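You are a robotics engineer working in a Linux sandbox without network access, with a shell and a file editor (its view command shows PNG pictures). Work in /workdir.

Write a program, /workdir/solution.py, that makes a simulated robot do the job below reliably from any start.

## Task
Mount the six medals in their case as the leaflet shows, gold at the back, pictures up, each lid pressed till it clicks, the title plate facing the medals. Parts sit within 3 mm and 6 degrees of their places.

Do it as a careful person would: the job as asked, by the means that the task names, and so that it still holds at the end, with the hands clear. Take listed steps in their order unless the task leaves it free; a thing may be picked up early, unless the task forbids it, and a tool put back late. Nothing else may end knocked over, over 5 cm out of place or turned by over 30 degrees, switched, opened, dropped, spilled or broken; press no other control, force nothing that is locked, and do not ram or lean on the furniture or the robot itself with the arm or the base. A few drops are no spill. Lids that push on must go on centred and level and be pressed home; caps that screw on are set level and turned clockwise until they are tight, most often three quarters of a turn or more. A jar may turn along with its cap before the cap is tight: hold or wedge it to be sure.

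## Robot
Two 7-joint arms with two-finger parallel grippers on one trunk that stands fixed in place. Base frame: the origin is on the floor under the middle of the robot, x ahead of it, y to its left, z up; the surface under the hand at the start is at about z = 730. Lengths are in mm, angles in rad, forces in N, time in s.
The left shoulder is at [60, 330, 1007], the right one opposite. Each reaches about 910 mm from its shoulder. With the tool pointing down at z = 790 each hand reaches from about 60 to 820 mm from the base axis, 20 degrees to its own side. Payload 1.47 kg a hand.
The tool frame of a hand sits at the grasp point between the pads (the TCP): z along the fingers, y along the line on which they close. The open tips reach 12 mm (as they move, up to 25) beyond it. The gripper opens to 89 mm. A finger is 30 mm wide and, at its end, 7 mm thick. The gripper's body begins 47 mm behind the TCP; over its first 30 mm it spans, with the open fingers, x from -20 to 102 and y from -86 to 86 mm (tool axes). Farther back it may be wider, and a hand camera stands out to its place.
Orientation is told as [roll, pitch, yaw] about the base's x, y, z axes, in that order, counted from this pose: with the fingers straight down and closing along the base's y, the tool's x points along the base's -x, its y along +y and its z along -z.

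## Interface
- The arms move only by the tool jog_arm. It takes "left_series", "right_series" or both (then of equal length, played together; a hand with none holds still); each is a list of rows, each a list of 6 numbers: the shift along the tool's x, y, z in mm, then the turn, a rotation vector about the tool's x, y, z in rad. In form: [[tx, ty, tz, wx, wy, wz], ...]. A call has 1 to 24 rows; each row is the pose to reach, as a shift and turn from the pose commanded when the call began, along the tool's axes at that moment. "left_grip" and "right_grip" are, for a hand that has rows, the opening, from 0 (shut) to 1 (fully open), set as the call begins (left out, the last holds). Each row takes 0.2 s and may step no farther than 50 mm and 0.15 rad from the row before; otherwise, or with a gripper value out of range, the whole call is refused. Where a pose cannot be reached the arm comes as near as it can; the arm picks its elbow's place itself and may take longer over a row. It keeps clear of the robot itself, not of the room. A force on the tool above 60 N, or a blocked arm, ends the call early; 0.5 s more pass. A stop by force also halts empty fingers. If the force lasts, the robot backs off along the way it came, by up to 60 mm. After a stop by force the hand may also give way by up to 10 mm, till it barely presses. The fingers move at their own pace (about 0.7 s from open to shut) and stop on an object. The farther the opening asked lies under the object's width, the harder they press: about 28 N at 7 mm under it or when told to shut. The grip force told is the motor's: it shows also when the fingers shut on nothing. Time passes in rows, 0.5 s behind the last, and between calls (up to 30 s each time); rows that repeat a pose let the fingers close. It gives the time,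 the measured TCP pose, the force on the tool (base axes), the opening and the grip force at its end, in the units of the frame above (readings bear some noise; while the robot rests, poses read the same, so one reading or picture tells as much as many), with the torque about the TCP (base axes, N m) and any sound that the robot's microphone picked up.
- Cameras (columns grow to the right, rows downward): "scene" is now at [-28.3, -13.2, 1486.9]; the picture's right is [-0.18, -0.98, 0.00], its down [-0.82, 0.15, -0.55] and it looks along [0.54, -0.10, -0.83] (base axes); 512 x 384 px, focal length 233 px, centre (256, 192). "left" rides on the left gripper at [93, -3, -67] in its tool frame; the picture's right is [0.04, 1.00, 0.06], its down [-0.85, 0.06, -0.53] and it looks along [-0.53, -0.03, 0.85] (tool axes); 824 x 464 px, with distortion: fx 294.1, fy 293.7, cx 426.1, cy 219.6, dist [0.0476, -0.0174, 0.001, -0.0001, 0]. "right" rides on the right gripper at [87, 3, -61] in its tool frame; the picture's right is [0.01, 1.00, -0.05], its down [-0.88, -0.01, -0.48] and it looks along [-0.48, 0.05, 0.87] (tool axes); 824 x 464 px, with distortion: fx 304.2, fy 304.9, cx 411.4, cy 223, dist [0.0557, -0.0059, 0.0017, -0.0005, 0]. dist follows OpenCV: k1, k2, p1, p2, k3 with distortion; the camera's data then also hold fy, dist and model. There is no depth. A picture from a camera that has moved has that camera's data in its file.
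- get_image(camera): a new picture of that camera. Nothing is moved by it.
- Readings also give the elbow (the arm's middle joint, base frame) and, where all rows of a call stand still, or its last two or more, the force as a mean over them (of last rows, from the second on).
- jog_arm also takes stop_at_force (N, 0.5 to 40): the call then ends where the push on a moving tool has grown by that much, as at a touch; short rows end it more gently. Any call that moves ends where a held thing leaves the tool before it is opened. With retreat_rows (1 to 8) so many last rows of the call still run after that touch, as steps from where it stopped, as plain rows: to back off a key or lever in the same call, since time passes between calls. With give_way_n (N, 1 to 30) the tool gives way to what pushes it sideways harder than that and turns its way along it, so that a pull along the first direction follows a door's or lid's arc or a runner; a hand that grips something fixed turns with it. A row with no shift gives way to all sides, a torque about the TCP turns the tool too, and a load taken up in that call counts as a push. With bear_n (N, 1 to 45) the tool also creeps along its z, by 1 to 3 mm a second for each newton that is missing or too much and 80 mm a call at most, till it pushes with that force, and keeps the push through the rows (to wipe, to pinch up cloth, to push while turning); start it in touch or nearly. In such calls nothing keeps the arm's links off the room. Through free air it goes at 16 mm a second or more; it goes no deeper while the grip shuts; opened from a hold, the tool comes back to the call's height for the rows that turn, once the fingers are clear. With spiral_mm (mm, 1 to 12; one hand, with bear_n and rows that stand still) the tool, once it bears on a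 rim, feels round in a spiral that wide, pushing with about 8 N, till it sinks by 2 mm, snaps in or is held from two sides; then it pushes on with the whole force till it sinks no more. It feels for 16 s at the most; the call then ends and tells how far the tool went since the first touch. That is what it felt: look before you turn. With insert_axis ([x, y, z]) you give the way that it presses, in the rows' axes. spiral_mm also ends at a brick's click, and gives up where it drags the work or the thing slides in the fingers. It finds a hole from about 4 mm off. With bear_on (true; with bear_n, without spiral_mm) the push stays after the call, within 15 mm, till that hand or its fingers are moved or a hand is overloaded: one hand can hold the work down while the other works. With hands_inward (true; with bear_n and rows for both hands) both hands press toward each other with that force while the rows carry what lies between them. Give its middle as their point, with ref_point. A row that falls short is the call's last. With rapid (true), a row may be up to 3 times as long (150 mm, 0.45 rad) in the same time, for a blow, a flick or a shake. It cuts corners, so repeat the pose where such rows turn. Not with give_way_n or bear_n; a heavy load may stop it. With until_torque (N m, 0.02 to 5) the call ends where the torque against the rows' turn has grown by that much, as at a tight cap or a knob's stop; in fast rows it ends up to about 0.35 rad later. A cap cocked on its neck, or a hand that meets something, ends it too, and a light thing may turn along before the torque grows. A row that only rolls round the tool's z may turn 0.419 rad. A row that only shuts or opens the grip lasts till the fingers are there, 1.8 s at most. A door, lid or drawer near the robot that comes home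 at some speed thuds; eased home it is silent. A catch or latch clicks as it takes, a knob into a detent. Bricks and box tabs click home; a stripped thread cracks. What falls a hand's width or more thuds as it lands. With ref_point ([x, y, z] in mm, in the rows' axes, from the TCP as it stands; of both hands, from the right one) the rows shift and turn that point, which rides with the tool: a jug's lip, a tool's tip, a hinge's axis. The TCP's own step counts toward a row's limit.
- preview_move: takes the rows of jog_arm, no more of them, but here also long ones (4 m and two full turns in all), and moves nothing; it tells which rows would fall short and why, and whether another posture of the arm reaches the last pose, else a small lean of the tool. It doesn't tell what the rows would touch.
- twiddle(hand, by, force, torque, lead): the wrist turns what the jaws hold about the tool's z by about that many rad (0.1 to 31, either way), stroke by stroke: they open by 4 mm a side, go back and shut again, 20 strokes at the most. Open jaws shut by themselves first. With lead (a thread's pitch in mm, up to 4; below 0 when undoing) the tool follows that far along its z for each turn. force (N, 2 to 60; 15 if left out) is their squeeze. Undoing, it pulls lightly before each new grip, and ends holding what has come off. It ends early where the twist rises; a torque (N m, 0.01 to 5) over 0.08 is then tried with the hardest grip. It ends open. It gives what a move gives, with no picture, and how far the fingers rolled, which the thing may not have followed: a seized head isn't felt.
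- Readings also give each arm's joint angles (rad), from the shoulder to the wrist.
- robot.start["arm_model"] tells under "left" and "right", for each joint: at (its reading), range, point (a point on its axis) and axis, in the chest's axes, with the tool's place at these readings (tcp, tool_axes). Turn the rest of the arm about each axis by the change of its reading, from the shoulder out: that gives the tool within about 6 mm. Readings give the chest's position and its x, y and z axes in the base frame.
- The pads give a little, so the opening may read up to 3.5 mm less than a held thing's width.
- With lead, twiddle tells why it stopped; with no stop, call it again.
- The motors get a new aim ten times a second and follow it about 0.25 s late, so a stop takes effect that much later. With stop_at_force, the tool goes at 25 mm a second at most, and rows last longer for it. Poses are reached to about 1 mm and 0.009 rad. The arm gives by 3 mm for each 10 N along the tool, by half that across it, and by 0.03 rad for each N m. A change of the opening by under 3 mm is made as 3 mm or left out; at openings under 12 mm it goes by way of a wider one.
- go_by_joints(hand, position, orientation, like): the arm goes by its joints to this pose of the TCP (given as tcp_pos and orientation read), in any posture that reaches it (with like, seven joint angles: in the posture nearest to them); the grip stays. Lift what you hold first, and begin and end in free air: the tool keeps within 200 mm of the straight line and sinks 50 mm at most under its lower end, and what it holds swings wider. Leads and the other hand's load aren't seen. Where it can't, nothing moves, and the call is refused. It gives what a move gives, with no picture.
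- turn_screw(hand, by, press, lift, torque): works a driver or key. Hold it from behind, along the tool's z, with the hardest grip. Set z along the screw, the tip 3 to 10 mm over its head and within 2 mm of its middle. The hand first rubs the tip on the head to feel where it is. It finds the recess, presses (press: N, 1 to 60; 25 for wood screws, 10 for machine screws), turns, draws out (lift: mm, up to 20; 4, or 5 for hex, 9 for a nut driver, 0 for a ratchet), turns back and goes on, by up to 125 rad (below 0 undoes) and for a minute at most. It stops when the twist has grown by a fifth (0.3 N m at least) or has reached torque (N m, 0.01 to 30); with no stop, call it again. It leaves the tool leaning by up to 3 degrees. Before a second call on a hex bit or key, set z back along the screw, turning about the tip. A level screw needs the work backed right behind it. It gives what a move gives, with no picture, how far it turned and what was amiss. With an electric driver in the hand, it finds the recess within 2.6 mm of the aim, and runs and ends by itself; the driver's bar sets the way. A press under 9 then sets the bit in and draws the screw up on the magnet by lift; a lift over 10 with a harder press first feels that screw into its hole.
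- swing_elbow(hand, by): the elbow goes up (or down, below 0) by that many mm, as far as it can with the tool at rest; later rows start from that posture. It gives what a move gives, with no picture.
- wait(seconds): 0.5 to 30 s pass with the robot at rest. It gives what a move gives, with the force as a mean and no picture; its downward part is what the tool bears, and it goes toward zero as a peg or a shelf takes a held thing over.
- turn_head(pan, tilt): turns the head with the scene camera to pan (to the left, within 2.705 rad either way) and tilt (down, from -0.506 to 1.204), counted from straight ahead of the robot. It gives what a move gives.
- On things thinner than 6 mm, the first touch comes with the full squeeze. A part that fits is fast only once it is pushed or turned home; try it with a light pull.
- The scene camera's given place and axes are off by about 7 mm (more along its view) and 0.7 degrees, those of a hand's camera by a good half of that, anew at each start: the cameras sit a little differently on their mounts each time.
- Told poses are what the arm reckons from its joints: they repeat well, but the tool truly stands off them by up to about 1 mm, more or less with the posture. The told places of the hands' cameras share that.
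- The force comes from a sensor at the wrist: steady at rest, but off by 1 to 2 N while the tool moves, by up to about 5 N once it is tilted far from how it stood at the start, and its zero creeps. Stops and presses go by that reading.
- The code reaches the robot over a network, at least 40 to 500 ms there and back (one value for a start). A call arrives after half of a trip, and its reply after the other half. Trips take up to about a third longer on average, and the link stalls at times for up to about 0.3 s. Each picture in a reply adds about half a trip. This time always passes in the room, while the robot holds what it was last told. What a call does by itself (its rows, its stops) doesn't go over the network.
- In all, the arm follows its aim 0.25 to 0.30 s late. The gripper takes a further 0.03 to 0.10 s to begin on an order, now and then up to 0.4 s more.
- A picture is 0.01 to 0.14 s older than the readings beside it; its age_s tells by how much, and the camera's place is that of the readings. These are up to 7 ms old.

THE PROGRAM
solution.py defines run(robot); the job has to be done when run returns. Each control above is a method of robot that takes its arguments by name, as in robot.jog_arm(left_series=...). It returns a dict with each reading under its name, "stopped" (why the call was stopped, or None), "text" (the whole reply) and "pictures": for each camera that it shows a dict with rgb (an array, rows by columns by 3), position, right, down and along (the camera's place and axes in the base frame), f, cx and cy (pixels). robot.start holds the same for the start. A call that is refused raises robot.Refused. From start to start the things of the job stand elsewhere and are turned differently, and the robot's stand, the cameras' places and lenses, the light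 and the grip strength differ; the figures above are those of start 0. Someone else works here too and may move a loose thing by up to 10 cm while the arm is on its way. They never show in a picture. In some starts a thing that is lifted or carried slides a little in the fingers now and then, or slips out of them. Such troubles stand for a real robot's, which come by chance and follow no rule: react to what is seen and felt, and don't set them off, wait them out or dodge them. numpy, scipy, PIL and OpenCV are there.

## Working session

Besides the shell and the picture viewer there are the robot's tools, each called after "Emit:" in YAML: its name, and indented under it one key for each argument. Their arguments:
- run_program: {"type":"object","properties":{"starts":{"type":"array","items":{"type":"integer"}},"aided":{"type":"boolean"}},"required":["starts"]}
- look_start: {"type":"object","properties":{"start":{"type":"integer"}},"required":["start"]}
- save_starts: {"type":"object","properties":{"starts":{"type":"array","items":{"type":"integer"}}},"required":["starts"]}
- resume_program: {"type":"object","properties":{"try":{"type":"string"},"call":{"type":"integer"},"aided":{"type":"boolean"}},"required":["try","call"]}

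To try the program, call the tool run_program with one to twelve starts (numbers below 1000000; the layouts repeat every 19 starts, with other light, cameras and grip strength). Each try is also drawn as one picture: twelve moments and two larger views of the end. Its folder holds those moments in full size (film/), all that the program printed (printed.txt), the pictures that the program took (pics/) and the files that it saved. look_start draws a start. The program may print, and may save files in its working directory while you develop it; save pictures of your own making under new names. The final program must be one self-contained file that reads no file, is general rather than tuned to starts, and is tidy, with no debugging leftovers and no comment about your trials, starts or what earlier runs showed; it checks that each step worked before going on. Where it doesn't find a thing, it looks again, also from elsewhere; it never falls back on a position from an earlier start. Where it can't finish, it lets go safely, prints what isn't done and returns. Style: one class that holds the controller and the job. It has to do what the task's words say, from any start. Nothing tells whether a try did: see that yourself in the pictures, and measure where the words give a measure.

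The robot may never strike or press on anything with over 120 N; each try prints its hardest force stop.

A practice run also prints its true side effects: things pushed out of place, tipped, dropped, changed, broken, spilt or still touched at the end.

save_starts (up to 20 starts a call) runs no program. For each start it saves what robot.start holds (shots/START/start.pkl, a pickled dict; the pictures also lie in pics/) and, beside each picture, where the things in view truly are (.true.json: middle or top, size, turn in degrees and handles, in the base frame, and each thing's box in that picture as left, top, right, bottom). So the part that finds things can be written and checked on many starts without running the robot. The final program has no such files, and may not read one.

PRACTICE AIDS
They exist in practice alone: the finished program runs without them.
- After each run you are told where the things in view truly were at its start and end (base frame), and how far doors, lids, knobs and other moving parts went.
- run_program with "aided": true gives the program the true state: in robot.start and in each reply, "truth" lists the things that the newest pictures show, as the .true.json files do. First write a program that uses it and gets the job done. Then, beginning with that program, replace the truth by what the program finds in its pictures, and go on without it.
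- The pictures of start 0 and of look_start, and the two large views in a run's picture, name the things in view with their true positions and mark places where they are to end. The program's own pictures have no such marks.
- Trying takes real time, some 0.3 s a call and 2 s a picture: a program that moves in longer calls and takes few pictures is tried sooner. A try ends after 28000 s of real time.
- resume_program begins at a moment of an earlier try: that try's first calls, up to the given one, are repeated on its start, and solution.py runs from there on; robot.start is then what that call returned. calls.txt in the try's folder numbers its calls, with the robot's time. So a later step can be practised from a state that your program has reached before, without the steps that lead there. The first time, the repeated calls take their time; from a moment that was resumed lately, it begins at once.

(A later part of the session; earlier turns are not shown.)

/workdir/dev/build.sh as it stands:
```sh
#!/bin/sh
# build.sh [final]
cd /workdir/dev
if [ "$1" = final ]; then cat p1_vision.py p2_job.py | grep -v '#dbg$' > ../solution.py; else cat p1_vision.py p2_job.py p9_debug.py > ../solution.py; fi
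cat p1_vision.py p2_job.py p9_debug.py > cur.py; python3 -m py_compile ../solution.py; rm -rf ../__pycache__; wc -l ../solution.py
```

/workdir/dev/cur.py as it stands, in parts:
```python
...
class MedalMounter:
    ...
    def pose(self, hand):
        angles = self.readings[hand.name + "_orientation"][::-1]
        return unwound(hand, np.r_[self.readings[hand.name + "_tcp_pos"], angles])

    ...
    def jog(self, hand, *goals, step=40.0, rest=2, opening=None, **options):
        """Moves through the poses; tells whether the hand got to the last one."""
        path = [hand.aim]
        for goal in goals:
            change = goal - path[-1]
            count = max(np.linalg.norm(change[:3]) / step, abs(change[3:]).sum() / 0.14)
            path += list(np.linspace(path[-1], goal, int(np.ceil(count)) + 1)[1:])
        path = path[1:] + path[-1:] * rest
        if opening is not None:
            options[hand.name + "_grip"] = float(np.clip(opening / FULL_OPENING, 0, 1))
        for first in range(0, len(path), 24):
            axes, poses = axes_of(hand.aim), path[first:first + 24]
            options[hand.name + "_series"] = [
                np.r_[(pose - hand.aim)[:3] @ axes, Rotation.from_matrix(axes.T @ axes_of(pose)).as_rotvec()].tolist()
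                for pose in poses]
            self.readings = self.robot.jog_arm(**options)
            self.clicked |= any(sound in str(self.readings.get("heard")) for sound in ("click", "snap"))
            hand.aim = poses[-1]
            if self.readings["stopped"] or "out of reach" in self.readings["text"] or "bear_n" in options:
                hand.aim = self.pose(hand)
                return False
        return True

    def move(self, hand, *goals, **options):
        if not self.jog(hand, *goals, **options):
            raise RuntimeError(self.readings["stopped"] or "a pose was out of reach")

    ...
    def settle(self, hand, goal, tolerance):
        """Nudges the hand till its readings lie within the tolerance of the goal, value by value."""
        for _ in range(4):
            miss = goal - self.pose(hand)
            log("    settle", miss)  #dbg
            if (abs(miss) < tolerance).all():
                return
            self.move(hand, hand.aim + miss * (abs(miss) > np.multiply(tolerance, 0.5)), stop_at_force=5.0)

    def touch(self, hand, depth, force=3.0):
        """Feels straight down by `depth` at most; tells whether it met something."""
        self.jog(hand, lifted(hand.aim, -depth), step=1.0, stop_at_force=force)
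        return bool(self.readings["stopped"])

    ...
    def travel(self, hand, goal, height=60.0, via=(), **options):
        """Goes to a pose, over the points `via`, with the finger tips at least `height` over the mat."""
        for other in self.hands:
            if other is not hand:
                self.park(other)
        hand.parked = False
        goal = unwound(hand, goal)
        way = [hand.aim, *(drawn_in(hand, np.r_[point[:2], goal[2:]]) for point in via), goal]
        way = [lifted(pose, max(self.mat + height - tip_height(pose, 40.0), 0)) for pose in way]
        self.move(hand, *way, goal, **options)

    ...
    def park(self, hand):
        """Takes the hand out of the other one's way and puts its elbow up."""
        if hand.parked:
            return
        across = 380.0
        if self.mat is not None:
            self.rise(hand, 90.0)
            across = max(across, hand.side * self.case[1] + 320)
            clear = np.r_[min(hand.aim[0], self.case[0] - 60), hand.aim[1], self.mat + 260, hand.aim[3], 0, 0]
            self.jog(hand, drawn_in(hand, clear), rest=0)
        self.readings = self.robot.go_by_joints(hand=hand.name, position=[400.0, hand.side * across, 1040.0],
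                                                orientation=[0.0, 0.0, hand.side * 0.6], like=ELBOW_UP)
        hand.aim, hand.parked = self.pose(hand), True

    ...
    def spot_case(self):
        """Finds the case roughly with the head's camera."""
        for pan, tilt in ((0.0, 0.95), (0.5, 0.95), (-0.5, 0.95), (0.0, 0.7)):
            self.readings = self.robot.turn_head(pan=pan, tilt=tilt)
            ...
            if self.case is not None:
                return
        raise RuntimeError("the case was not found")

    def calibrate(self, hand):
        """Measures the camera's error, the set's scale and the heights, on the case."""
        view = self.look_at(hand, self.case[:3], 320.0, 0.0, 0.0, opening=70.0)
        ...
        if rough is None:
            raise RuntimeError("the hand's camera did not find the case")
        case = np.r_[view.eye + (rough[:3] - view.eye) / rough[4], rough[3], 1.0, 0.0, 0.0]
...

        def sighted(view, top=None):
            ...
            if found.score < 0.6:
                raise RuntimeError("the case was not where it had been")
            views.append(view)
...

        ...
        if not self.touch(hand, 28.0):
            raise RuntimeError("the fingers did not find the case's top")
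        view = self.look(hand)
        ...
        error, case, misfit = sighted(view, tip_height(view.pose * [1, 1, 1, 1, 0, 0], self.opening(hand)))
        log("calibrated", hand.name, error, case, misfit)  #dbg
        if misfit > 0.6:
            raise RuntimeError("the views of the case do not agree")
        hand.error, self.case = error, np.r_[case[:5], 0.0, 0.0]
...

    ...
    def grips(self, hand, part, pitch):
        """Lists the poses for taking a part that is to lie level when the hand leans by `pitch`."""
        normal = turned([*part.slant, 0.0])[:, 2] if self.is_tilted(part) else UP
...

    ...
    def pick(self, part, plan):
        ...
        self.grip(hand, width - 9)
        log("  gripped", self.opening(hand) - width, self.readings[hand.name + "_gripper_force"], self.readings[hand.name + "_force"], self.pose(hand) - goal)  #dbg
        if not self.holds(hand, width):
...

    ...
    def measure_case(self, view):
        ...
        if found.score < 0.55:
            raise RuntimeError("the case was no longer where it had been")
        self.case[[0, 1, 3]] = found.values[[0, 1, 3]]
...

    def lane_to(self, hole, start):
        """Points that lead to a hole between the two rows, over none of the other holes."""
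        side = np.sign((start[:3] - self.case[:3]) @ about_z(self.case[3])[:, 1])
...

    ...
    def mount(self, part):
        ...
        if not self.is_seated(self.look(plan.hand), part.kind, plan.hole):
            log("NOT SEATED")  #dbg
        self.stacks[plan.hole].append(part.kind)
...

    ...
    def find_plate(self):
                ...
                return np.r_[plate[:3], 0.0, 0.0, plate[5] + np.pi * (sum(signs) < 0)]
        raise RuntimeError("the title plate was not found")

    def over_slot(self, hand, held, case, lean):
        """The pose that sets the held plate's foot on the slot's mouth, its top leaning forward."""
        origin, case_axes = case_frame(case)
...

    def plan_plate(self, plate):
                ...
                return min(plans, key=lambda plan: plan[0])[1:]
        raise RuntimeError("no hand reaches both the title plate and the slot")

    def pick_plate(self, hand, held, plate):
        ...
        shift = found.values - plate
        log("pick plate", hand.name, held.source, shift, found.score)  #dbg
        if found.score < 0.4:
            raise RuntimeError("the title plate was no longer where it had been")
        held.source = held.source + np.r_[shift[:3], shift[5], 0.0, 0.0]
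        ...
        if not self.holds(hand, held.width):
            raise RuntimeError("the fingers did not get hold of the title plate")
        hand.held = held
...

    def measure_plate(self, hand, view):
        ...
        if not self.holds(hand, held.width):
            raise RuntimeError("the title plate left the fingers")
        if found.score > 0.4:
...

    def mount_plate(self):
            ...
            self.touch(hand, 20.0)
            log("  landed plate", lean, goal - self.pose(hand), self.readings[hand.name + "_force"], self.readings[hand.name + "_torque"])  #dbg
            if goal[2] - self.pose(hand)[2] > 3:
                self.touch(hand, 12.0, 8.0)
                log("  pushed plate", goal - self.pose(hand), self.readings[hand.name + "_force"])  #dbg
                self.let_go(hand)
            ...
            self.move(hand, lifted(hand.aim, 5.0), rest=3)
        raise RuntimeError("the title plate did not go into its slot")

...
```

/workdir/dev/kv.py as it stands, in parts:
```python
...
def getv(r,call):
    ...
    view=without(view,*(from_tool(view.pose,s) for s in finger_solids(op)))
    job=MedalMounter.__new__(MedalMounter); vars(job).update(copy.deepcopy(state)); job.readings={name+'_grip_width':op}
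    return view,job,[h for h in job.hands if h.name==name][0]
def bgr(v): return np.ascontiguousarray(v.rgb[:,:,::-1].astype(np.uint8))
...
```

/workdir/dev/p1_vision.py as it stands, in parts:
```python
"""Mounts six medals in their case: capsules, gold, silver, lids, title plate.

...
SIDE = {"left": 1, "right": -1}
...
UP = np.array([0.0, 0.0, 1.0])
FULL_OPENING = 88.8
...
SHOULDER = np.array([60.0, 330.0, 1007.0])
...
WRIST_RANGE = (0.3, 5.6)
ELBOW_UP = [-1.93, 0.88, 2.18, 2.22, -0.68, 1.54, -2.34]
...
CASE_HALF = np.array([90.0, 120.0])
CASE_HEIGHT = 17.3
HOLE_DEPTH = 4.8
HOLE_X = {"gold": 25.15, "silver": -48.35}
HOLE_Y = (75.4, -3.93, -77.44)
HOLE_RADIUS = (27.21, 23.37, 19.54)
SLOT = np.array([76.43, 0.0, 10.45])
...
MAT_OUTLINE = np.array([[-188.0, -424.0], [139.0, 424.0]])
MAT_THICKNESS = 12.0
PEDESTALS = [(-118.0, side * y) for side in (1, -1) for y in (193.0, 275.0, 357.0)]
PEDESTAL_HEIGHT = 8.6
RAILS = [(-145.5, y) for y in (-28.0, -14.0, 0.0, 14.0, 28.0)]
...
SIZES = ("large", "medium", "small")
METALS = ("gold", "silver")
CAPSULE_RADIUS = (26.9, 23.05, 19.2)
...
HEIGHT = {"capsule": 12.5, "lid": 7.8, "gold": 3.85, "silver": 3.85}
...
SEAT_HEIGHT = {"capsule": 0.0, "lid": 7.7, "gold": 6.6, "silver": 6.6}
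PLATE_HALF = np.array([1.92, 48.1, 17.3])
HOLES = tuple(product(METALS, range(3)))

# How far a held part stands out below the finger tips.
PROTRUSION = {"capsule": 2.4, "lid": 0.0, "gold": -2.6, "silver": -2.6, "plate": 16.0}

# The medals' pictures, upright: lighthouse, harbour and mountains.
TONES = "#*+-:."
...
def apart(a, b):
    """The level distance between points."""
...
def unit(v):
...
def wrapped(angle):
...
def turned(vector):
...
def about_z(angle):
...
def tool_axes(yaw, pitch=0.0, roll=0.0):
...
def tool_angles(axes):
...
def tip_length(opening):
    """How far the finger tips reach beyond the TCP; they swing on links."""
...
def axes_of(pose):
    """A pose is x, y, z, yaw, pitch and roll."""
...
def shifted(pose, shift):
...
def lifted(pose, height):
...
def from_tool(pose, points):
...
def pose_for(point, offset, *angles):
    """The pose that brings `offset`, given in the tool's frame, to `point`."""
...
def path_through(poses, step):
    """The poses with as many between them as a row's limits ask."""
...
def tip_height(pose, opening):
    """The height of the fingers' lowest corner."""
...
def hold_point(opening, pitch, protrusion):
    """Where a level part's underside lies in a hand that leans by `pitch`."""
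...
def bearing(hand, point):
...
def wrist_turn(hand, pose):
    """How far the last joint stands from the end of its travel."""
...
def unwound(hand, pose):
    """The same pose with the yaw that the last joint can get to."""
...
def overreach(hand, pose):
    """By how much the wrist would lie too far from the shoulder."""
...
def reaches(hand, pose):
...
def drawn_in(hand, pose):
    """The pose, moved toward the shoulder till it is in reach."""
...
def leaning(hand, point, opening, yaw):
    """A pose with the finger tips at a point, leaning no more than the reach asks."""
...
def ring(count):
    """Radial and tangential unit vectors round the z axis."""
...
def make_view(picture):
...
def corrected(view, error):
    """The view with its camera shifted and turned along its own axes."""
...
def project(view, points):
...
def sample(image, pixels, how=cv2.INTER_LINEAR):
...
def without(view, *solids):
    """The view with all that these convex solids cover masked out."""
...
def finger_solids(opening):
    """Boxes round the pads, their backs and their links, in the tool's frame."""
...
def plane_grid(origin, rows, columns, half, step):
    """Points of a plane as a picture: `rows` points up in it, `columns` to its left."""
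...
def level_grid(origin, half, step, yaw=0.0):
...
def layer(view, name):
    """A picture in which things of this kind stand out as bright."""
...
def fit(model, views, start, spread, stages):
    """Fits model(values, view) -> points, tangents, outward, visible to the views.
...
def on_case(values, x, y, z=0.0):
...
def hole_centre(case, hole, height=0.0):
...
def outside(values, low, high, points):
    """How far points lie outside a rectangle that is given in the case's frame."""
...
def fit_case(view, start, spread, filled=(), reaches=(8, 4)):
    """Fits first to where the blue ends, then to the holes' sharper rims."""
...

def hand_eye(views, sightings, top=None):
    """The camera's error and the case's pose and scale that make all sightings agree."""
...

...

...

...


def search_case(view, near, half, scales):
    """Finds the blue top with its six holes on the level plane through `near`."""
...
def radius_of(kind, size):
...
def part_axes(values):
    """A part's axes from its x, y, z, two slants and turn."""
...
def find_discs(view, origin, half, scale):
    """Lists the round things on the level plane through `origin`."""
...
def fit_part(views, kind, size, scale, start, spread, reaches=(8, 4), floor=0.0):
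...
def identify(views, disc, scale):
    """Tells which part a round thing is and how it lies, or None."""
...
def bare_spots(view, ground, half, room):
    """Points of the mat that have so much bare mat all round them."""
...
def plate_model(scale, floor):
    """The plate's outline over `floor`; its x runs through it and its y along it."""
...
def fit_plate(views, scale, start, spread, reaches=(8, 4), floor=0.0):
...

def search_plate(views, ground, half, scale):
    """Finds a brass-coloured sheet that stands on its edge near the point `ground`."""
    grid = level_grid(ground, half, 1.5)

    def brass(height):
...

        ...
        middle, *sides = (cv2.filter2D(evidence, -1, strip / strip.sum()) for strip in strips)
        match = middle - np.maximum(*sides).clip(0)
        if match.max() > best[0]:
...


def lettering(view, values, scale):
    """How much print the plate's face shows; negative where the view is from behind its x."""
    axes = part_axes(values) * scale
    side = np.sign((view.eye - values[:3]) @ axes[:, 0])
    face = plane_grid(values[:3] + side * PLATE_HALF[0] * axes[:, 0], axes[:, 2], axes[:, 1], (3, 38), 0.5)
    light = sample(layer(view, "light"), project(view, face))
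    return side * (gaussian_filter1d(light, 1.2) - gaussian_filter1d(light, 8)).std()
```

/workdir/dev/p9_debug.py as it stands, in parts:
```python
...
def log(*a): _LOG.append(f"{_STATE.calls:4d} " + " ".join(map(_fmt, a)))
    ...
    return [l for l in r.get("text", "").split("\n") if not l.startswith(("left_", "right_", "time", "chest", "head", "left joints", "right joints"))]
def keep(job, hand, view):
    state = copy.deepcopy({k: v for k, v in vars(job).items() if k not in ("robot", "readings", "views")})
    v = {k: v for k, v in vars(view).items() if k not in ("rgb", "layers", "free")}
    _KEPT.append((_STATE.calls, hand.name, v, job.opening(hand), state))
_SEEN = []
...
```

View /workdir/dev/m.png

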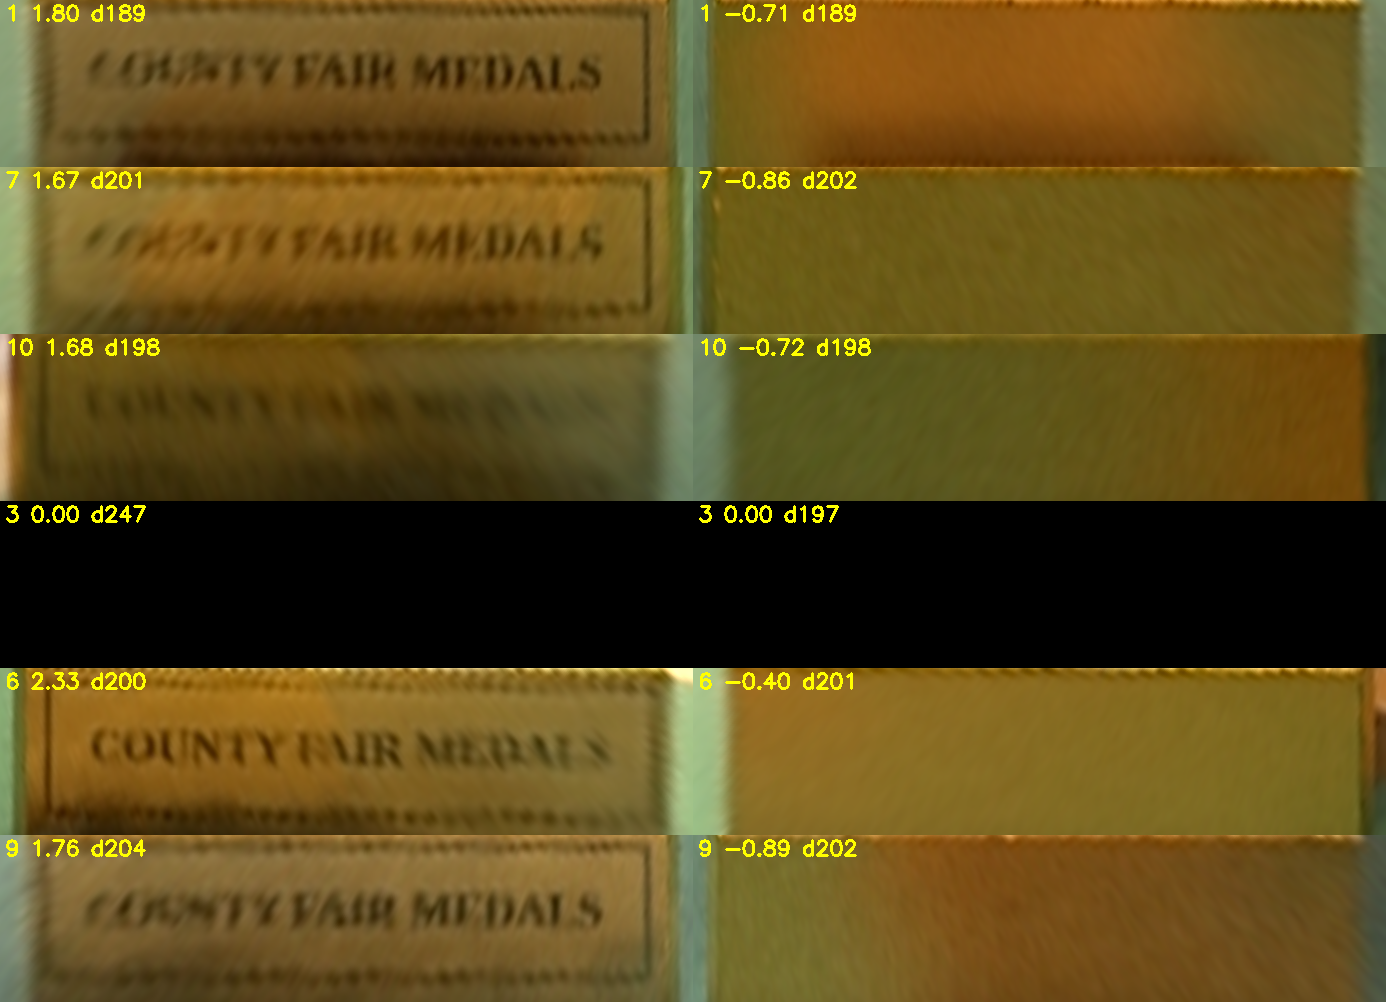

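```bash
cd /workdir/dev && python3 - <<'E'
s=open('p1_vision.py').read()
def rep(a,b):
    global s
    assert s.count(a)==1,a
    s=s.replace(a,b)
rep('''def search_plate(views, ground, half, scale):
    """Finds a brass-coloured sheet that stands on its edge near the point `ground`."""
    grid = level_grid(ground, half, 1.5)
''','''def search_plate(views, ground, board):
    """Finds a brass-coloured sheet that stands on its edge on the mat near the point `ground`."""
    grid, scale = level_grid(ground, (150, 200), 1.5), board[4]
    on_mat = outside(board, *MAT_OUTLINE, grid) < -3
''')
rep("match = middle - np.maximum(*sides).clip(0)","match = (middle - np.maximum(*sides).clip(0)) * on_mat")
i=s.index('def lettering')
s=s[:i]+'''def lettering(view, values, scale):
    """How much more detail the middle of the plate's face shows than the margin above it."""
    axes = part_axes(values) * scale
    middle = values[:3] + np.sign((view.eye - values[:3]) @ axes[:, 0]) * PLATE_HALF[0] * axes[:, 0]

    def detail(height):
        band = plane_grid(middle + height * axes[:, 2], axes[:, 2], axes[:, 1], (2.5, 38), 0.5)
        light = sample(layer(view, "light"), project(view, band))
        return np.percentile(abs(gaussian_filter1d(light, 1.2) - gaussian_filter1d(light, 8)), 70)

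    log("   lettering", detail(0.0) * 100, detail(7.0) * 100)  #dbg
    return detail(0.0) - detail(7.0)


def plate_pose(hand, held, foot, turn, lean=0.0):
    """The pose that sets the held plate's foot on a point, its top leaning toward its lettered side."""
    axes = about_z(turn) @ turned([0.0, lean, 0.0]) @ held.axes.T
    return unwound(hand, pose_for(foot, held.centre - held.axes[:, 2] * held.height / 2, *tool_angles(axes)))
'''
open('p1_vision.py','w').write(s)
E
cat > p2_job.py <<'E'


# ----------------------------------------------------------------- the job

class MedalMounter:
    """Drives the arms, one at a time, and does the job. A step that fails raises RuntimeError."""

    def __init__(self, robot):
        self.robot = robot
        self.readings = robot.start
        self.troubles = (RuntimeError, ValueError, IndexError, robot.Refused)
        self.hands = [SimpleNamespace(name=name, side=side, shoulder=SHOULDER * [1, side, 1],
                                      mounts=[], error=None, case_top=None) for name, side in SIDE.items()]
        self.hand = self.hands[0]  # the hand at work; the other one is parked
        self.aim = self.pose
        self.parked = False
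        self.held = None
        self.clicked = False
        self.mishaps = 0
        self.case = None
        self.board = None  # the case's frame as first seen, which is the mat's too
        self.loose = []
        self.obstacles = []
        self.stacks = {hole: [] for hole in HOLES}
        self.closed = set()
        self.plate = None
        self.plate_mounted = False

    @property
    def pose(self):
        angles = self.readings[self.hand.name + "_orientation"][::-1]
        return unwound(self.hand, np.r_[self.readings[self.hand.name + "_tcp_pos"], angles])

    @property
    def opening(self):
        return self.readings[self.hand.name + "_grip_width"]

    @property
    def tips(self):
        return tip_height(self.pose, self.opening)

    @property
    def scale(self):
        return self.case[4]

    @property
    def mat(self):
        return self.case[2] - CASE_HEIGHT * self.scale

    # Moving and sensing.

    def jog(self, *goals, step=48.0, rest=2, opening=None, **options):
        """Moves through the poses; tells whether the hand got to the last one."""
        path, name = path_through([self.aim, *goals], step), self.hand.name
        path = path[1:] + path[-1:] * rest
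        if opening is not None:
            options[name + "_grip"] = float(np.clip(opening / FULL_OPENING, 0, 1))
        for first in range(0, len(path), 24):
            axes, poses = axes_of(self.aim), path[first:first + 24]
            options[name + "_series"] = [
                np.r_[(pose - self.aim)[:3] @ axes, Rotation.from_matrix(axes.T @ axes_of(pose)).as_rotvec()].tolist()
                for pose in poses]
            self.readings = self.robot.jog_arm(**options)
            self.clicked |= any(sound in str(self.readings.get("heard")) for sound in ("click", "snap"))
            self.aim, self.parked = poses[-1], False
            if self.readings["stopped"] or "out of reach" in self.readings["text"] or "bear_n" in options:
                self.aim = self.pose
                return False
        return True

    def move(self, *goals, **options):
        if not self.jog(*goals, **options):
            raise RuntimeError(self.readings["stopped"] or "a pose was out of reach")

    def grip(self, opening):
        self.jog(rest=4, opening=opening)

    def holds(self, width):
        squeeze = self.readings[self.hand.name + "_gripper_force"]
        return squeeze > 5 and max(width - 4.5, 1) < self.opening < width + 2

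    def push(self, depth, force):
        """Feels straight down by `depth` at most; tells whether it met something."""
        self.jog(lifted(self.aim, -depth), step=1.0, stop_at_force=force)
        return bool(self.readings["stopped"])

    def land(self, goal, depth, force=3.0):
        """Comes down gently to a pose, and by `depth` beyond it; tells whether it met something."""
        if not self.jog(lifted(goal, 4.0), step=4.0, stop_at_force=5.0):
            return bool(self.readings["stopped"])
        self.aim = shifted(self.aim, (self.pose - self.aim)[:3] / 2)
        self.jog(lifted(goal, 3.0), lifted(goal, -depth), step=1.0, stop_at_force=force)
        return bool(self.readings["stopped"])

    def travel(self, goal, height=50.0, via=(), **options):
        """Goes to a pose, over the points `via`, with the finger tips at least `height` over the mat."""
        goal = unwound(self.hand, goal)
        way = [self.aim, *(np.r_[point[:2], goal[2:]] for point in via), goal]
        way = [lifted(pose, max(self.mat + height - tip_height(pose, 40.0), 0)) for pose in way]
        way = path_through([self.aim, *way, goal], 30.0 if self.held else 44.0)
        self.move(*(drawn_in(self.hand, pose) for pose in way[1:-1]), goal, **options)

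    def raise_elbow(self):
        if self.readings[self.hand.name + "_elbow"][2] < SHOULDER[2] + 70:
            self.readings = self.robot.swing_elbow(hand=self.hand.name, by=90.0)
            self.aim = self.pose

    def park(self):
        """Takes the hand out of the other one's way and puts its elbow up."""
        if self.parked:
            return
        hand, across = self.hand, 380.0
        if self.case is not None:
            across = max(across, hand.side * self.case[1] + 320)
            clear = np.r_[min(self.aim[0], self.case[0] - 60), self.aim[1], self.mat + 260, self.aim[3], 0, 0]
            with suppress(RuntimeError):
                self.travel(drawn_in(hand, clear), 90.0, rest=0)
        self.readings = self.robot.go_by_joints(hand=hand.name, position=[400.0, hand.side * across, 1040.0],
                                                orientation=[0.0, 0.0, hand.side * 0.6], like=ELBOW_UP)
        self.aim, self.parked = self.pose, True

    def use(self, hand):
        if hand is not self.hand:
            self.park()
            self.hand = hand
            self.aim = self.pose
            self.case[2] = hand.case_top or self.case[2]

    def use_nearer_hand(self, point):
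        self.use(self.nearer_hand(point))
        self.raise_elbow()

    def nearer_hand(self, point):
        return min(self.hands, key=lambda hand: apart(point, hand.shoulder) - 40 * (hand is self.hand))

    def look(self):
        """A view from the hand's camera, with the fingers masked. It also tells the pose best."""
        hand = self.hand
        view = make_view(self.robot.get_image(camera=hand.name)["pictures"][hand.name])
        if hand.error is None:
            hand.mounts.append(np.r_[[view.eye - self.pose[:3]], view.axes] @ axes_of(self.pose))
        mount = np.mean(hand.mounts, axis=0)
        axes = view.axes.T @ mount[1:]
        self.aim = view.pose = unwound(hand, np.r_[view.eye - axes @ mount[0], tool_angles(axes)])
        if hand.error is not None:
            view = corrected(view, hand.error)
        view = without(view, *(from_tool(view.pose, solid) for solid in finger_solids(self.opening)))
        keep(self, view)  #dbg
        return view

    def look_from(self, pose, **options):
        pose[3] += self.hand.side * max(WRIST_RANGE[0] - wrist_turn(self.hand, pose), 0)
        self.travel(drawn_in(self.hand, pose), rest=3, **options)
        return self.look()

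    def look_at(self, target, distance, yaw=0.0, pitch=0.0, opening=FULL_OPENING):
        """Points the camera at the target from that far, turned inward by `yaw`, and looks."""
        mount = np.mean(self.hand.mounts, axis=0)
        pose = pose_for(target, mount[0] + distance * mount[3], self.hand.side * yaw, pitch)
        return self.look_from(pose, opening=opening)

    # Finding the case and the parts.

    def spot_case(self):
        """Takes the hands aside and finds the case roughly with the head's camera."""
        for self.hand in self.hands:
            self.look()
            self.parked = False
            self.park()
        for pan, tilt in ((0.0, 0.95), (0.5, 0.95), (-0.5, 0.95), (0.0, 0.7)):
            self.readings = self.robot.turn_head(pan=pan, tilt=tilt)
            view = make_view(self.robot.get_image(camera="scene")["pictures"]["scene"])
            self.case = search_case(view, [600.0, 0.0, 760.0], (350, 500), [0.95, 1.0, 1.05])
            if self.case is not None:
                self.board = self.case.copy()
                return True
        raise RuntimeError("the case was not found")

    def calibrate(self, hand):
        """Measures the camera's error, the set's scale and the heights, on the case."""
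        self.use(hand)
        change = 0.12 * (self.mishaps % 3)
        view = self.look_at(self.case[:3], 320.0, 2 * change, opening=70.0)
        rough = search_case(view, self.case[:3], (240, 280), np.arange(0.85, 1.16, 0.05))
        if rough is None:
            raise RuntimeError("the hand's camera did not find the case")
        case = np.r_[view.eye + (rough[:3] - view.eye) / rough[4], rough[3], 1.0, 0.0, 0.0]
        views, sightings = [], []

        def sighted(view, top=None):
            found = fit_case(view, case, [15, 15, 15, 0.05, 0, 0.02, 0.02], reaches=(24, 16, 8, 4))
            log("  sighting", found.values, found.score)  #dbg
            if found.score > 0.6:
                views.append(view)
                sightings.append(found.values)
            elif top is None:
                raise RuntimeError("the case was not where it had been")
            return hand_eye(views, sightings, top)

        case = sighted(view)[1]
        for yaw, pitch in ((0.0, -0.3), (0.8, 0.0), (1.6, 0.0), (2.3, 0.2), (1.2, 0.25)):
            target = case[:3] + [-25.0, hand.side * 20.0, 0.0]
            case = sighted(self.look_at(target, 195.0, yaw * (1 - change), pitch + change / 2, opening=70.0))[1]
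        poses = [pose_for(on_case(case, x, HOLE_Y[1] + hand.side * 76.0), hold_point(70.0, 0.0, 0.0), case[3])
                 for x in (-12.0, -40.0, -70.0)]
        pose = drawn_in(hand, min(poses, key=lambda pose: max(overreach(hand, pose), 0)))
        self.travel(lifted(pose, 14.0))
        if not self.push(28.0, 3.0):
            raise RuntimeError("the fingers did not find the case's top")
        view = self.look()
        self.move(drawn_in(hand, lifted(self.aim, 40.0)), rest=0)
        error, case, misfit = sighted(view, view.pose[2] - tip_length(self.opening))
        log("calibrated", hand.name, error, case, misfit, "head", self.board[:4] - case[:4])  #dbg
        if misfit > 0.6:
            raise RuntimeError("the views of the case do not agree")
        hand.error, hand.case_top, self.case = error, case[2], np.r_[case[:5], 0.0, 0.0]
        if apart(self.case, self.board) < 45:
            self.board = self.case.copy()
        return True

    def find_case(self):
        view = self.look_at(self.case[:3], 280.0, 0.4 * (self.mishaps % 3))
        rough = search_case(view, self.case[:3], (240, 280), [self.scale])
        self.measure_case(view, self.case if rough is None else rough)

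    def measure_case(self, view, start):
        filled = [hole for hole in HOLES if self.stacks[hole]]
        found = fit_case(view, start, [5, 5, 0.5, 0.03, 0, 0.002, 0.002], filled, (12, 8, 4))
        log("  case", found.values - self.case, found.score)  #dbg
        if found.score < 0.55:
            raise RuntimeError("the case was no longer where it had been")
        self.case[[0, 1, 3]] = found.values[[0, 1, 3]]
        return found.values

    def on_mat(self, x, y, height=0.0):
        return np.r_[on_case(self.board, x, y)[:2], self.mat + height * self.scale]

    def beside_case(self, points):
        return outside(self.case, -CASE_HALF, CASE_HALF, points)

    def beyond_mat(self, points):
        return outside(self.board, *MAT_OUTLINE, points)

    def discs_in(self, view, near, half):
        """The round things that a view shows on the mat and on the case."""
        return [disc for height, on_top in ((self.mat + 8, False), (self.case[2] + 6, True))
                for disc in find_discs(view, np.r_[near[:2], height], half, self.scale)
                if (self.beside_case(disc.centre) < 0) == on_top and self.beyond_mat(disc.centre) < 120]

    def note(self, discs):
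        """Adds those of the round things to the loose parts that are neither known nor mounted."""
        for disc in sorted(discs, key=lambda d: -d.score * unit(d.view.eye - d.centre)[2]):
            if any(apart(part.centre, disc.centre) < 18 for part in self.loose):
                continue
            part = identify([disc.view], disc, self.scale)
            log(" disc", disc.centre, disc.radius, disc.score, part and (part.kind, part.size, part.score), self.beside_case(disc.centre))  #dbg
            unlikely = self.beyond_mat(disc.centre) > 25 or self.beside_case(disc.centre) < 0
            if part and part.score > (0.72 if unlikely else 0.55) and not self.is_of_case(part):
                part.tried = []
                self.loose.append(part)

    def is_of_case(self, part):
        """Tells whether what looks like a part is a hole, or what is mounted in one."""
        hole = min(HOLES, key=lambda hole: apart(hole_centre(self.case, hole), part.centre))
        return (apart(hole_centre(self.case, hole), part.centre) < 4
                and (part.kind == "lid" or part.kind in self.stacks[hole] or len(self.stacks[hole]) > 1))

    def survey(self, hand):
        """Lists the loose parts on this hand's side anew, from other places after each mishap."""
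        self.use(hand)
        shift, discs = (0.0, 50.0, -50.0, 25.0, -25.0)[self.mishaps % 5], []
        for x, y in ((-130, 110), (-110, 320), (50, 320), (60, 150)):
            target = self.on_mat(x + shift / 2, hand.side * (y + shift), 8.0)
            discs += self.discs_in(self.look_at(target, 300.0, abs(shift) / 80, 0.15 * (x < 0)), target, (170, 190))
        self.loose = [part for part in self.loose if hand.side * (part.centre[1] - self.case[1]) < 0]
        self.note(discs)
        return True

    def note_obstacles(self):
        self.obstacles = [SimpleNamespace(centre=self.on_mat(x, y), radius=9.0) for x, y in PEDESTALS + RAILS]
        with suppress(RuntimeError):
            self.find_plate()
            self.obstacles += [SimpleNamespace(centre=self.plate[:3] + part_axes(self.plate)[:, 1] * along, radius=7.0)
                               for along in np.linspace(-48, 48, 17)]
        return True

    def inspect(self, part):
        """Looks closely at a part from two places, and notes what it is and how it lies."""
        self.use_nearer_hand(part.centre)
        hand, views = self.hand, []
        inward = np.array([10.0, 55.0 * np.sign(self.case[1] - part.centre[1]), 0.0])
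        care = {"stop_at_force": 6.0} if self.beyond_mat(part.centre) > 25 else {}
        for point, height in ((part.centre + inward, 90.0), (part.centre, 50.0)):
            yaw = max(hand.side * bearing(hand, point) + WRIST_RANGE[0] + 0.05, 0.35 * (self.mishaps % 3))
            pose = leaning(hand, np.r_[point[:2], self.mat + height], 60.0, hand.side * yaw)
            views.insert(0, self.look_from(pose, opening=75.0, **care))
        discs = self.discs_in(views[0], part.centre, (70, 70))
        found = identify(views, next((disc for disc in discs if apart(disc.centre, part.centre) < 25), part), self.scale)
        log("inspect", part.kind, part.size, part.centre, "->", found)  #dbg
        if not found or found.score < 0.55 or self.is_of_case(found):
            part.kind = None
            raise RuntimeError("a part was not where it had been seen")
        vars(part).update(vars(found))
        self.forget(part)
        self.loose.append(part)

    def forget(self, part):
        self.loose = [other for other in self.loose if apart(other.centre, part.centre) > 18]

    # Planning a grip.

    def support_of(self, part):
        """The height of the ground beside a level part and of the part over it; None if it lies askew."""
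        options = [(self.mat, 0.0)]
        if self.beside_case(part.centre) < 0:
            options = [(self.case[2], 0.0)]
        elif self.beyond_mat(part.centre) > 0:
            options.append((self.mat - MAT_THICKNESS * self.scale, 0.0))
        elif part.kind in METALS:
            options.append((self.mat, PEDESTAL_HEIGHT * self.scale))
        underside = part.centre[2] - HEIGHT[part.kind] * self.scale / 2
        level = np.linalg.norm(part.slant) < 0.12
        return next((option for option in options if level and abs(sum(option) - underside) < 3.5), None)

    def gap(self, points, part):
        """How near the points come to anything but the part and what it lies on."""
        gaps = [apart(points, other.centre).min() - other.radius
                for other in self.obstacles + [other for other in self.loose if other.kind and other is not part]]
        if self.beside_case(part.centre) > 0:
            return min(gaps + [self.beside_case(points).min() - 2])
        return min(gaps + [apart(points, hole_centre(self.case, hole)).min() - HOLE_RADIUS[hole[1]] + 4
                           for hole in HOLES if self.stacks[hole]])

    def finger_room(self, part, yaw):
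        outline = np.array([(x, side * (part.radius + y), 0.0) for side in (1, -1) for x, y in (
            (-16, 5), (0, 5), (16, 5), (-16, 13), (16, 13), (-10, 20), (0, 20), (10, 20))])
        return self.gap(part.centre + outline @ about_z(yaw).T, part)

    def overhang(self, pose):
        """How far the gripper's body stands out behind or beside the mat, or hangs too low."""
        body = from_tool(pose, np.array([(0, 75, -60), (0, -75, -60), (115, 20, -55), (115, -20, -55), (-40, 0, -150)]))
        beyond = outside(self.board, *(MAT_OUTLINE + [[-300, -40], [15, 40]]), body).max()
        return max(beyond, 3 * (self.mat + 38 - body[:, 2].min()), 0)

    def grips(self, hand, part, pitch, offset):
        """Lists the poses for taking a part that is to lie level when the hand leans by `pitch`."""
        normal = UP if self.support_of(part) else turned([*part.slant, 0.0])[:, 2]
        underside = part.centre - normal * HEIGHT[part.kind] * self.scale / 2
        for turn in np.arange(WRIST_RANGE[0] + 0.03, WRIST_RANGE[1], 0.08):
            yaw = bearing(hand, part.centre) + hand.side * turn
            ahead, across, up = normal @ about_z(yaw)
            pose = pose_for(underside, offset, yaw, pitch + np.arctan2(ahead, up))
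            if abs(across) < 0.1 and pose[4] > -0.5 and reaches(hand, pose):
                risk = (max(6 - self.finger_room(part, yaw), 0) ** 2 / 8 + (self.overhang(pose) / 25) ** 2
                        + 20 * abs(across) + sum(2 * np.cos(yaw - tried) ** 8 for tried in part.tried))
                yield SimpleNamespace(hand=hand, pose=pose, offset=offset, pitch=pitch, risk=risk,
                                      cost=risk + 8 * (pitch ** 2 + pose[4] ** 2) + 4 * abs(pitch))

    def plans(self, part, target, pitches, protrusion, yaw_range):
        """Lists the ways for one hand to bring a part's underside to the target, a medal upright."""
        yaws = self.case[3] + np.array([0, 0.15, -0.15, 0.3, -0.3, 0.5, -0.5, 0.7, -0.7])
        for hand, pitch in product(self.hands, pitches):
            offset = hold_point(2 * part.radius, pitch, protrusion)

            def can_put(yaw):
                return (abs(wrapped(yaw - self.case[3])) <= yaw_range
                        and reaches(hand, unwound(hand, pose_for(target, offset, yaw, pitch))))

            free_yaw = next(filter(can_put, yaws), None)
            for plan in self.grips(hand, part, pitch, offset) if free_yaw is not None else ():
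                plan.yaw = wrapped(plan.pose[3] + self.case[3] - part.turn) if part.kind in METALS else free_yaw
                if can_put(plan.yaw):
                    plan.end = pose_for(target, offset, plan.yaw, pitch)
                    plan.cost += (0.3 * abs(plan.pose[3] - plan.yaw) + abs(plan.yaw - self.case[3])
                                  + 0.5 * (hand is not self.hand) + max(-hand.side * part.centre[1], 0) / 100)
                    yield plan

    def plan_to_hole(self, part):
        support = self.support_of(part)
        if not support:
            return None
        most = {"capsule": 0.17, "lid": 0.33}.get(part.kind, 0.33 if support[1] else 0.01)
        plans = [SimpleNamespace(**vars(plan), hole=hole) for hole in self.holes_for(part)
                 for plan in self.plans(part, self.mouth(part.kind, hole), -np.arange(0, most, 0.08),
                                        PROTRUSION[part.kind], 0.71)]
        return min(plans, key=lambda plan: plan.cost, default=None)

    def plan_to_mat(self, part, spots):
        """Plans to set a part down on a spot from which a hand can take it on to its hole."""
        takers = [hand for hand, hole in product(self.hands, self.holes_for(part))
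                  if leaning(hand, hole_centre(self.case, hole, 10.0), 40.0, self.case[3])[4] > -0.13] or self.hands

        def cost(spot):
            reach = min(overreach(hand, np.r_[spot + 25 * UP, 0, 0, 0]) for hand in takers)
            return apart(spot, part.centre) + apart(spot, self.on_mat(-80.0, 0.0)) + 20 * max(reach + 10, 0)

        for spot in sorted(spots, key=cost)[::len(spots) // 20 + 1][:8]:
            plans = self.plans(part, spot, np.arange(-6, 6) * 0.08, min(PROTRUSION[part.kind], 0.3), np.pi)
            plan = min(plans, key=lambda plan: plan.cost, default=None)
            if plan:
                return SimpleNamespace(**vars(plan), hole=None)
        return None

    def free_spots(self, part):
        """Places to set a part down on: for a medal the empty pedestals, else bare mat."""
        if part.kind in METALS:
            others = [other for other in self.loose if other.kind and other is not part]
            tops = [self.on_mat(x, y, PEDESTAL_HEIGHT) for x, y in PEDESTALS]
            return [top for top in tops if self.beside_case(top) > part.radius + 20
                    and all(apart(top, other.centre) > part.radius + other.radius + 16 for other in others)]
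        ground = self.on_mat(-50.0, self.hand.side * 200.0)
        spots = bare_spots(self.look_at(ground, 330.0, 0.0, 0.15), ground, (200, 300), part.radius + 8)
        spots = sorted(spots, key=lambda spot: -self.gap(spot, part))
        return [spot for spot in spots if self.gap(spot, part) > part.radius + 24] or spots[:6]

    def plan(self, part):
        """Plans to take a part to its hole or, if it lies askew, crowded or too far, to a better place."""
        direct = self.plan_to_hole(part)
        if direct and direct.risk < 3:
            return direct
        staged = self.plan_to_mat(part, self.free_spots(part))
        if not (direct or staged):
            part.tried.append(0.0)
            raise RuntimeError("no way was found to take a part")
        return direct if not staged or (direct and direct.risk < staged.risk + 2) else staged

    # Taking and placing round parts.

    def pick(self, part, plan):
        self.use(plan.hand)
        width, height = 2 * part.radius, HEIGHT[part.kind] * self.scale
        opening = width + np.clip(10 + self.finger_room(part, plan.pose[3]), 5, 12)
        self.travel(lifted(plan.pose, 40.0), opening=opening, rest=1)
        self.move(lifted(plan.pose, 20.0), stop_at_force=6.0)
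        found = fit_part([self.look()], part.kind, part.size, self.scale, [*part.centre, *part.slant],
                         [3, 3, 0.3, 0.02, 0.02])
        shift = found.values[:3] - part.centre
        log("pick", self.hand.name, plan.pose, "pitch", plan.pitch, "yaw", plan.yaw, "cost", plan.cost, plan.risk, plan.hole or plan.end[:3], "shift", shift, found.score)  #dbg
        part.tried.append(plan.pose[3])
        if found.score < 0.45 or np.linalg.norm(shift) > 4:
            raise RuntimeError("a part was no longer where it had been")
        goal, centre, support = shifted(plan.pose, shift), found.values[:3], self.support_of(part)
        if support:
            self.land(lifted(goal, support[0] - tip_height(goal, opening)), 4.0)
            ground = self.tips
            log("  felt", ground - support[0], support[1], ground + support[1] + height / 2 - centre[2], self.readings[self.hand.name + "_elbow"][2])  #dbg
            if abs(ground - support[0]) > 2.5:
                raise RuntimeError("the fingers did not come down beside a part")
            error = ground + support[1] + height / 2 - centre[2]
            goal, centre = lifted(goal, error), centre + error * UP
        else:
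            ground = self.tips if self.land(goal, 0.5) else self.tips - 10
        goal = lifted(goal, max(ground - 0.6 - tip_height(goal, width), 0))
        self.move(goal)
        self.grip(width - 9)
        log("  gripped", self.opening - width, self.readings[self.hand.name + "_gripper_force"], self.readings[self.hand.name + "_force"], (self.pose - goal)[:3])  #dbg
        if not self.holds(width):
            raise RuntimeError("the fingers did not get hold of a part")
        self.forget(part)
        self.held = SimpleNamespace(part=part, width=width, height=height, source=goal,
                                    centre=(centre - goal[:3]) @ axes_of(goal), up=UP @ tool_axes(0.0, plan.pitch))
        self.move(lifted(goal, 14.0), np.r_[lifted(goal, 28.0)[:4], plan.pitch, 0.0], step=7.0, rest=0)

    def let_go(self):
        self.grip(max(self.opening + 7, 14))
        self.held = None
        self.jog(lifted(self.aim, 25.0), step=8.0)

    def set_down(self, pose):
        """Takes what the hand holds to that pose if it can, lowers it till it rests, and lets go."""
        with suppress(RuntimeError):
            self.travel(lifted(pose, 25.0), 50.0 + self.held.height / 3, rest=1)
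        if self.holds(self.held.width):
            self.land(lifted(self.aim, pose[2] - self.aim[2]), 15.0)
        self.let_go()

    def measure_held(self, view):
        """Notes how the part sits between the fingers; gives a medal's turn."""
        held, axes = self.held, axes_of(view.pose)
        what = ([view], held.part.kind, held.part.size, self.scale)
        start = np.r_[from_tool(view.pose, held.centre), np.cross(UP, axes @ held.up)[:2]]
        found = fit_part(*what, start, [4, 4, 0.1, 0.2, 0.2], (16, 10, 6, 4))
        if held.part.kind in METALS:
            ray = unit(found.values[:3] - view.eye)
            centre = view.eye + ray * (ray @ (start[:3] - view.eye))
        else:
            found = fit_part(*what, found.values, [3, 3, 3, 0.2, 0.2], (4, 3))
            centre = found.values[:3]
        log("  held", (centre - start[:3]) @ axes, found.values[3:] - [0, 0, self.case[3]], found.score)  #dbg
        if not self.holds(held.width) or found.score < 0.45 or np.linalg.norm(found.values[3:5]) > 0.3:
            raise RuntimeError("a part did not sit well between the fingers")
        held.centre, held.up = (centre - view.pose[:3]) @ axes, part_axes(found.values)[:, 2] @ axes
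        return found.values[5]

    def holes_for(self, part):
        below = {"capsule": 0, "lid": 2}.get(part.kind, 1)
        return [(metal, part.size) for metal in METALS
                if len(self.stacks[metal, part.size]) == below and (below != 1 or metal == part.kind)]

    def mouth(self, kind, hole):
        """The middle of the rim that a part of this kind has to pass."""
        return hole_centre(self.case, hole, 0.0 if kind == "capsule" else HEIGHT["capsule"] - HOLE_DEPTH)

    def lane_to(self, hole):
        """Points that lead to a hole between the two rows, over none of the other holes."""
        side = np.sign((self.aim[:3] - self.case[:3]) @ about_z(self.case[3])[:, 1])
        if side * HOLE_Y[hole[1]] > 50:
            return [on_case(self.case, HOLE_X[hole[0]], side * 130.0)]
        lane = np.mean(list(HOLE_X.values()))
        return [on_case(self.case, lane, y) for y in (side * 130.0, HOLE_Y[hole[1]] + side * 20.0)]

    def insert(self, plan):
        """Brings the held part down into its seat."""
        held, kind = self.held, self.held.part.kind
        self.travel(lifted(plan.end, 18.0), via=self.lane_to(plan.hole), rest=3)
        for nudge in [np.zeros(3), np.zeros(3), *(0.8 * ring(4)[0])]:
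            view = self.look()
            turn = self.measure_held(view)
            height = self.measure_case(view, self.case)[2] - self.case[2]
            mouth = self.mouth(kind, plan.hole) + height * UP + nudge
            yaw = self.aim[3] + wrapped(self.case[3] - turn) * (kind in METALS)
            level = np.arctan2(held.up[0], -held.up[2])
            pitch = level if abs(level - plan.pitch) > 0.05 else plan.pitch
            goal = pose_for(mouth, held.centre - held.up * held.height / 2, yaw, pitch)
            self.land(lifted(goal, max(mouth[2] - tip_height(goal, held.width), 0)), 7.0, 2.5)
            for force in (7.0, 0.0):
                log("  landed", kind, plan.hole, (goal - self.pose)[:3], "tips", self.tips - mouth[2], self.readings[self.hand.name + "_force"])  #dbg
                if goal[2] - self.pose[2] > 1.8 or (kind != "lid" and self.tips - mouth[2] < 1.2):
                    return
                if force:
                    self.push(8.0, force)
            self.move(lifted(self.aim, 10.0), rest=3)
        raise RuntimeError("a part did not go into its seat")

    def pinch(self, point, width, yaw, turn=0.0):
        """Shuts the finger tips to `width` round a point, which centres what lies there, and turns them."""
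        pose = leaning(self.hand, point, width, yaw)
        self.travel(lifted(pose, 20.0), opening=width + 18)
        self.move(pose, stop_at_force=4.0)
        self.grip(width)
        self.move(np.r_[point + about_z(turn) @ (pose[:3] - point), pose[3] + turn, pose[4:]], rest=1)
        self.let_go()

    def secure(self, kind, hole):
        """Makes sure that a part lies in its seat, a medal upright; centres or turns it where not."""
        seat = hole_centre(self.case, hole, SEAT_HEIGHT[kind] + HEIGHT[kind] / 2 - HOLE_DEPTH)
        ahead = bearing(self.hand, seat) + self.hand.side * WRIST_RANGE[0]
        for attempt in range(5):
            found = fit_part([self.look()], kind, hole[1], self.scale, [*seat, 0, 0], [2, 2, 1, 0.1, 0.1],
                             floor=self.case[2])
            log("  seated?", kind, hole, found.values[:3] - seat, found.values[3:] - [0, 0, self.case[3]], found.score)  #dbg
            seated = (found.score > 0.5 and np.linalg.norm(found.values[:3] - seat) < 3.5
                      and np.linalg.norm(found.values[3:5]) < 0.09)
            turn = wrapped(self.case[3] - found.values[5]) * (kind in METALS)
            if seated and (abs(turn) < 0.07 or attempt == 4):
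                return
            log("NOT SEATED")  #dbg
            if seated:
                turn = np.clip(turn, -0.8, 0.8)
                yaw = ahead + self.hand.side * max(-self.hand.side * turn, 0)
                self.pinch(hole_centre(self.case, hole, 0.6), 2 * CAPSULE_RADIUS[hole[1]] * self.scale - 4, yaw, turn)
            elif attempt < 4:
                self.pinch(self.mouth(kind, hole) + 0.8 * UP, 2 * radius_of(kind, hole[1]) * self.scale + 0.5,
                           ahead + self.hand.side * 1.3 * (attempt % 2))
        raise RuntimeError("a part did not settle in its seat")

    def press(self, hole):
        """Presses the middle of a lid with shut fingers, harder and harder, till it clicks."""
        top = hole_centre(self.case, hole, SEAT_HEIGHT["lid"] + HEIGHT["lid"] - HOLE_DEPTH)
        pose = leaning(self.hand, top, 0.0, self.aim[3])
        self.travel(lifted(pose, 22.0), 45.0, opening=0.0, rest=4)
        self.land(lifted(pose, 2.0), 6.0)
        log("  lid top", self.tips - top[2], self.opening, self.clicked)  #dbg
        for force in (12, 20, 30, 45):
            if not self.clicked:
                self.jog(rest=8, bear_n=force, insert_axis=(-UP @ axes_of(self.aim)).tolist())
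                log("  pressed", force, self.tips - top[2], self.readings[self.hand.name + "_force"], self.clicked)  #dbg
        if self.clicked:
            self.closed.add(hole)
        self.jog(lifted(self.aim, 35.0), step=10.0, rest=1)
        self.aim = self.pose

    def close_lids(self):
        """Presses once more each lid that has not clicked; tells whether all have."""
        for hole in sorted(set(HOLES) - self.closed):
            self.use_nearer_hand(hole_centre(self.case, hole))
            self.find_case()
            self.clicked = False
            self.press(hole)
        return len(self.closed) == len(HOLES)

    def mount(self, part):
        plan = self.plan(part)
        self.pick(part, plan)
        if not plan.hole:
            self.set_down(plan.end)
            part.centre, part.tried = np.r_[from_tool(self.aim, plan.offset)[:2], self.mat + 8], []
            self.loose.append(part)
            return
        self.clicked = False
        try:
            self.insert(plan)
        except RuntimeError:
            log("TROUBLE in insert", traceback.format_exc()[-200:])  #dbg
            fell_on_seat = apart(from_tool(self.aim, plan.offset), hole_centre(self.case, plan.hole)) < 6
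            if self.holds(self.held.width) or not fell_on_seat:
                raise
        self.let_go()
        self.secure(part.kind, plan.hole)
        self.stacks[plan.hole].append(part.kind)
        if part.kind == "lid":
            self.press(plan.hole)

    def lacking(self, kind):
        return [hole for hole in HOLES if kind not in self.stacks[hole] and (kind not in METALS or hole[0] == kind)]

    def mount_next(self, kind):
        """Deals with one loose part of this kind; tells whether all are mounted."""
        parts = [part for part in self.loose if part.kind == kind and self.holes_for(part)]
        if parts:
            part = min(parts, key=lambda p: apart(p.centre, self.aim) + 1000 * len(p.tried)
                       + 400 * (self.nearer_hand(p.centre) is not self.hand) + 800 * (p.score < 0.65))
            self.inspect(part)
            if part.kind == kind and self.holes_for(part):
                self.mount(part)
        elif self.lacking(kind):
            log("TROUBLE none known", kind)  #dbg
            self.mishaps += 1
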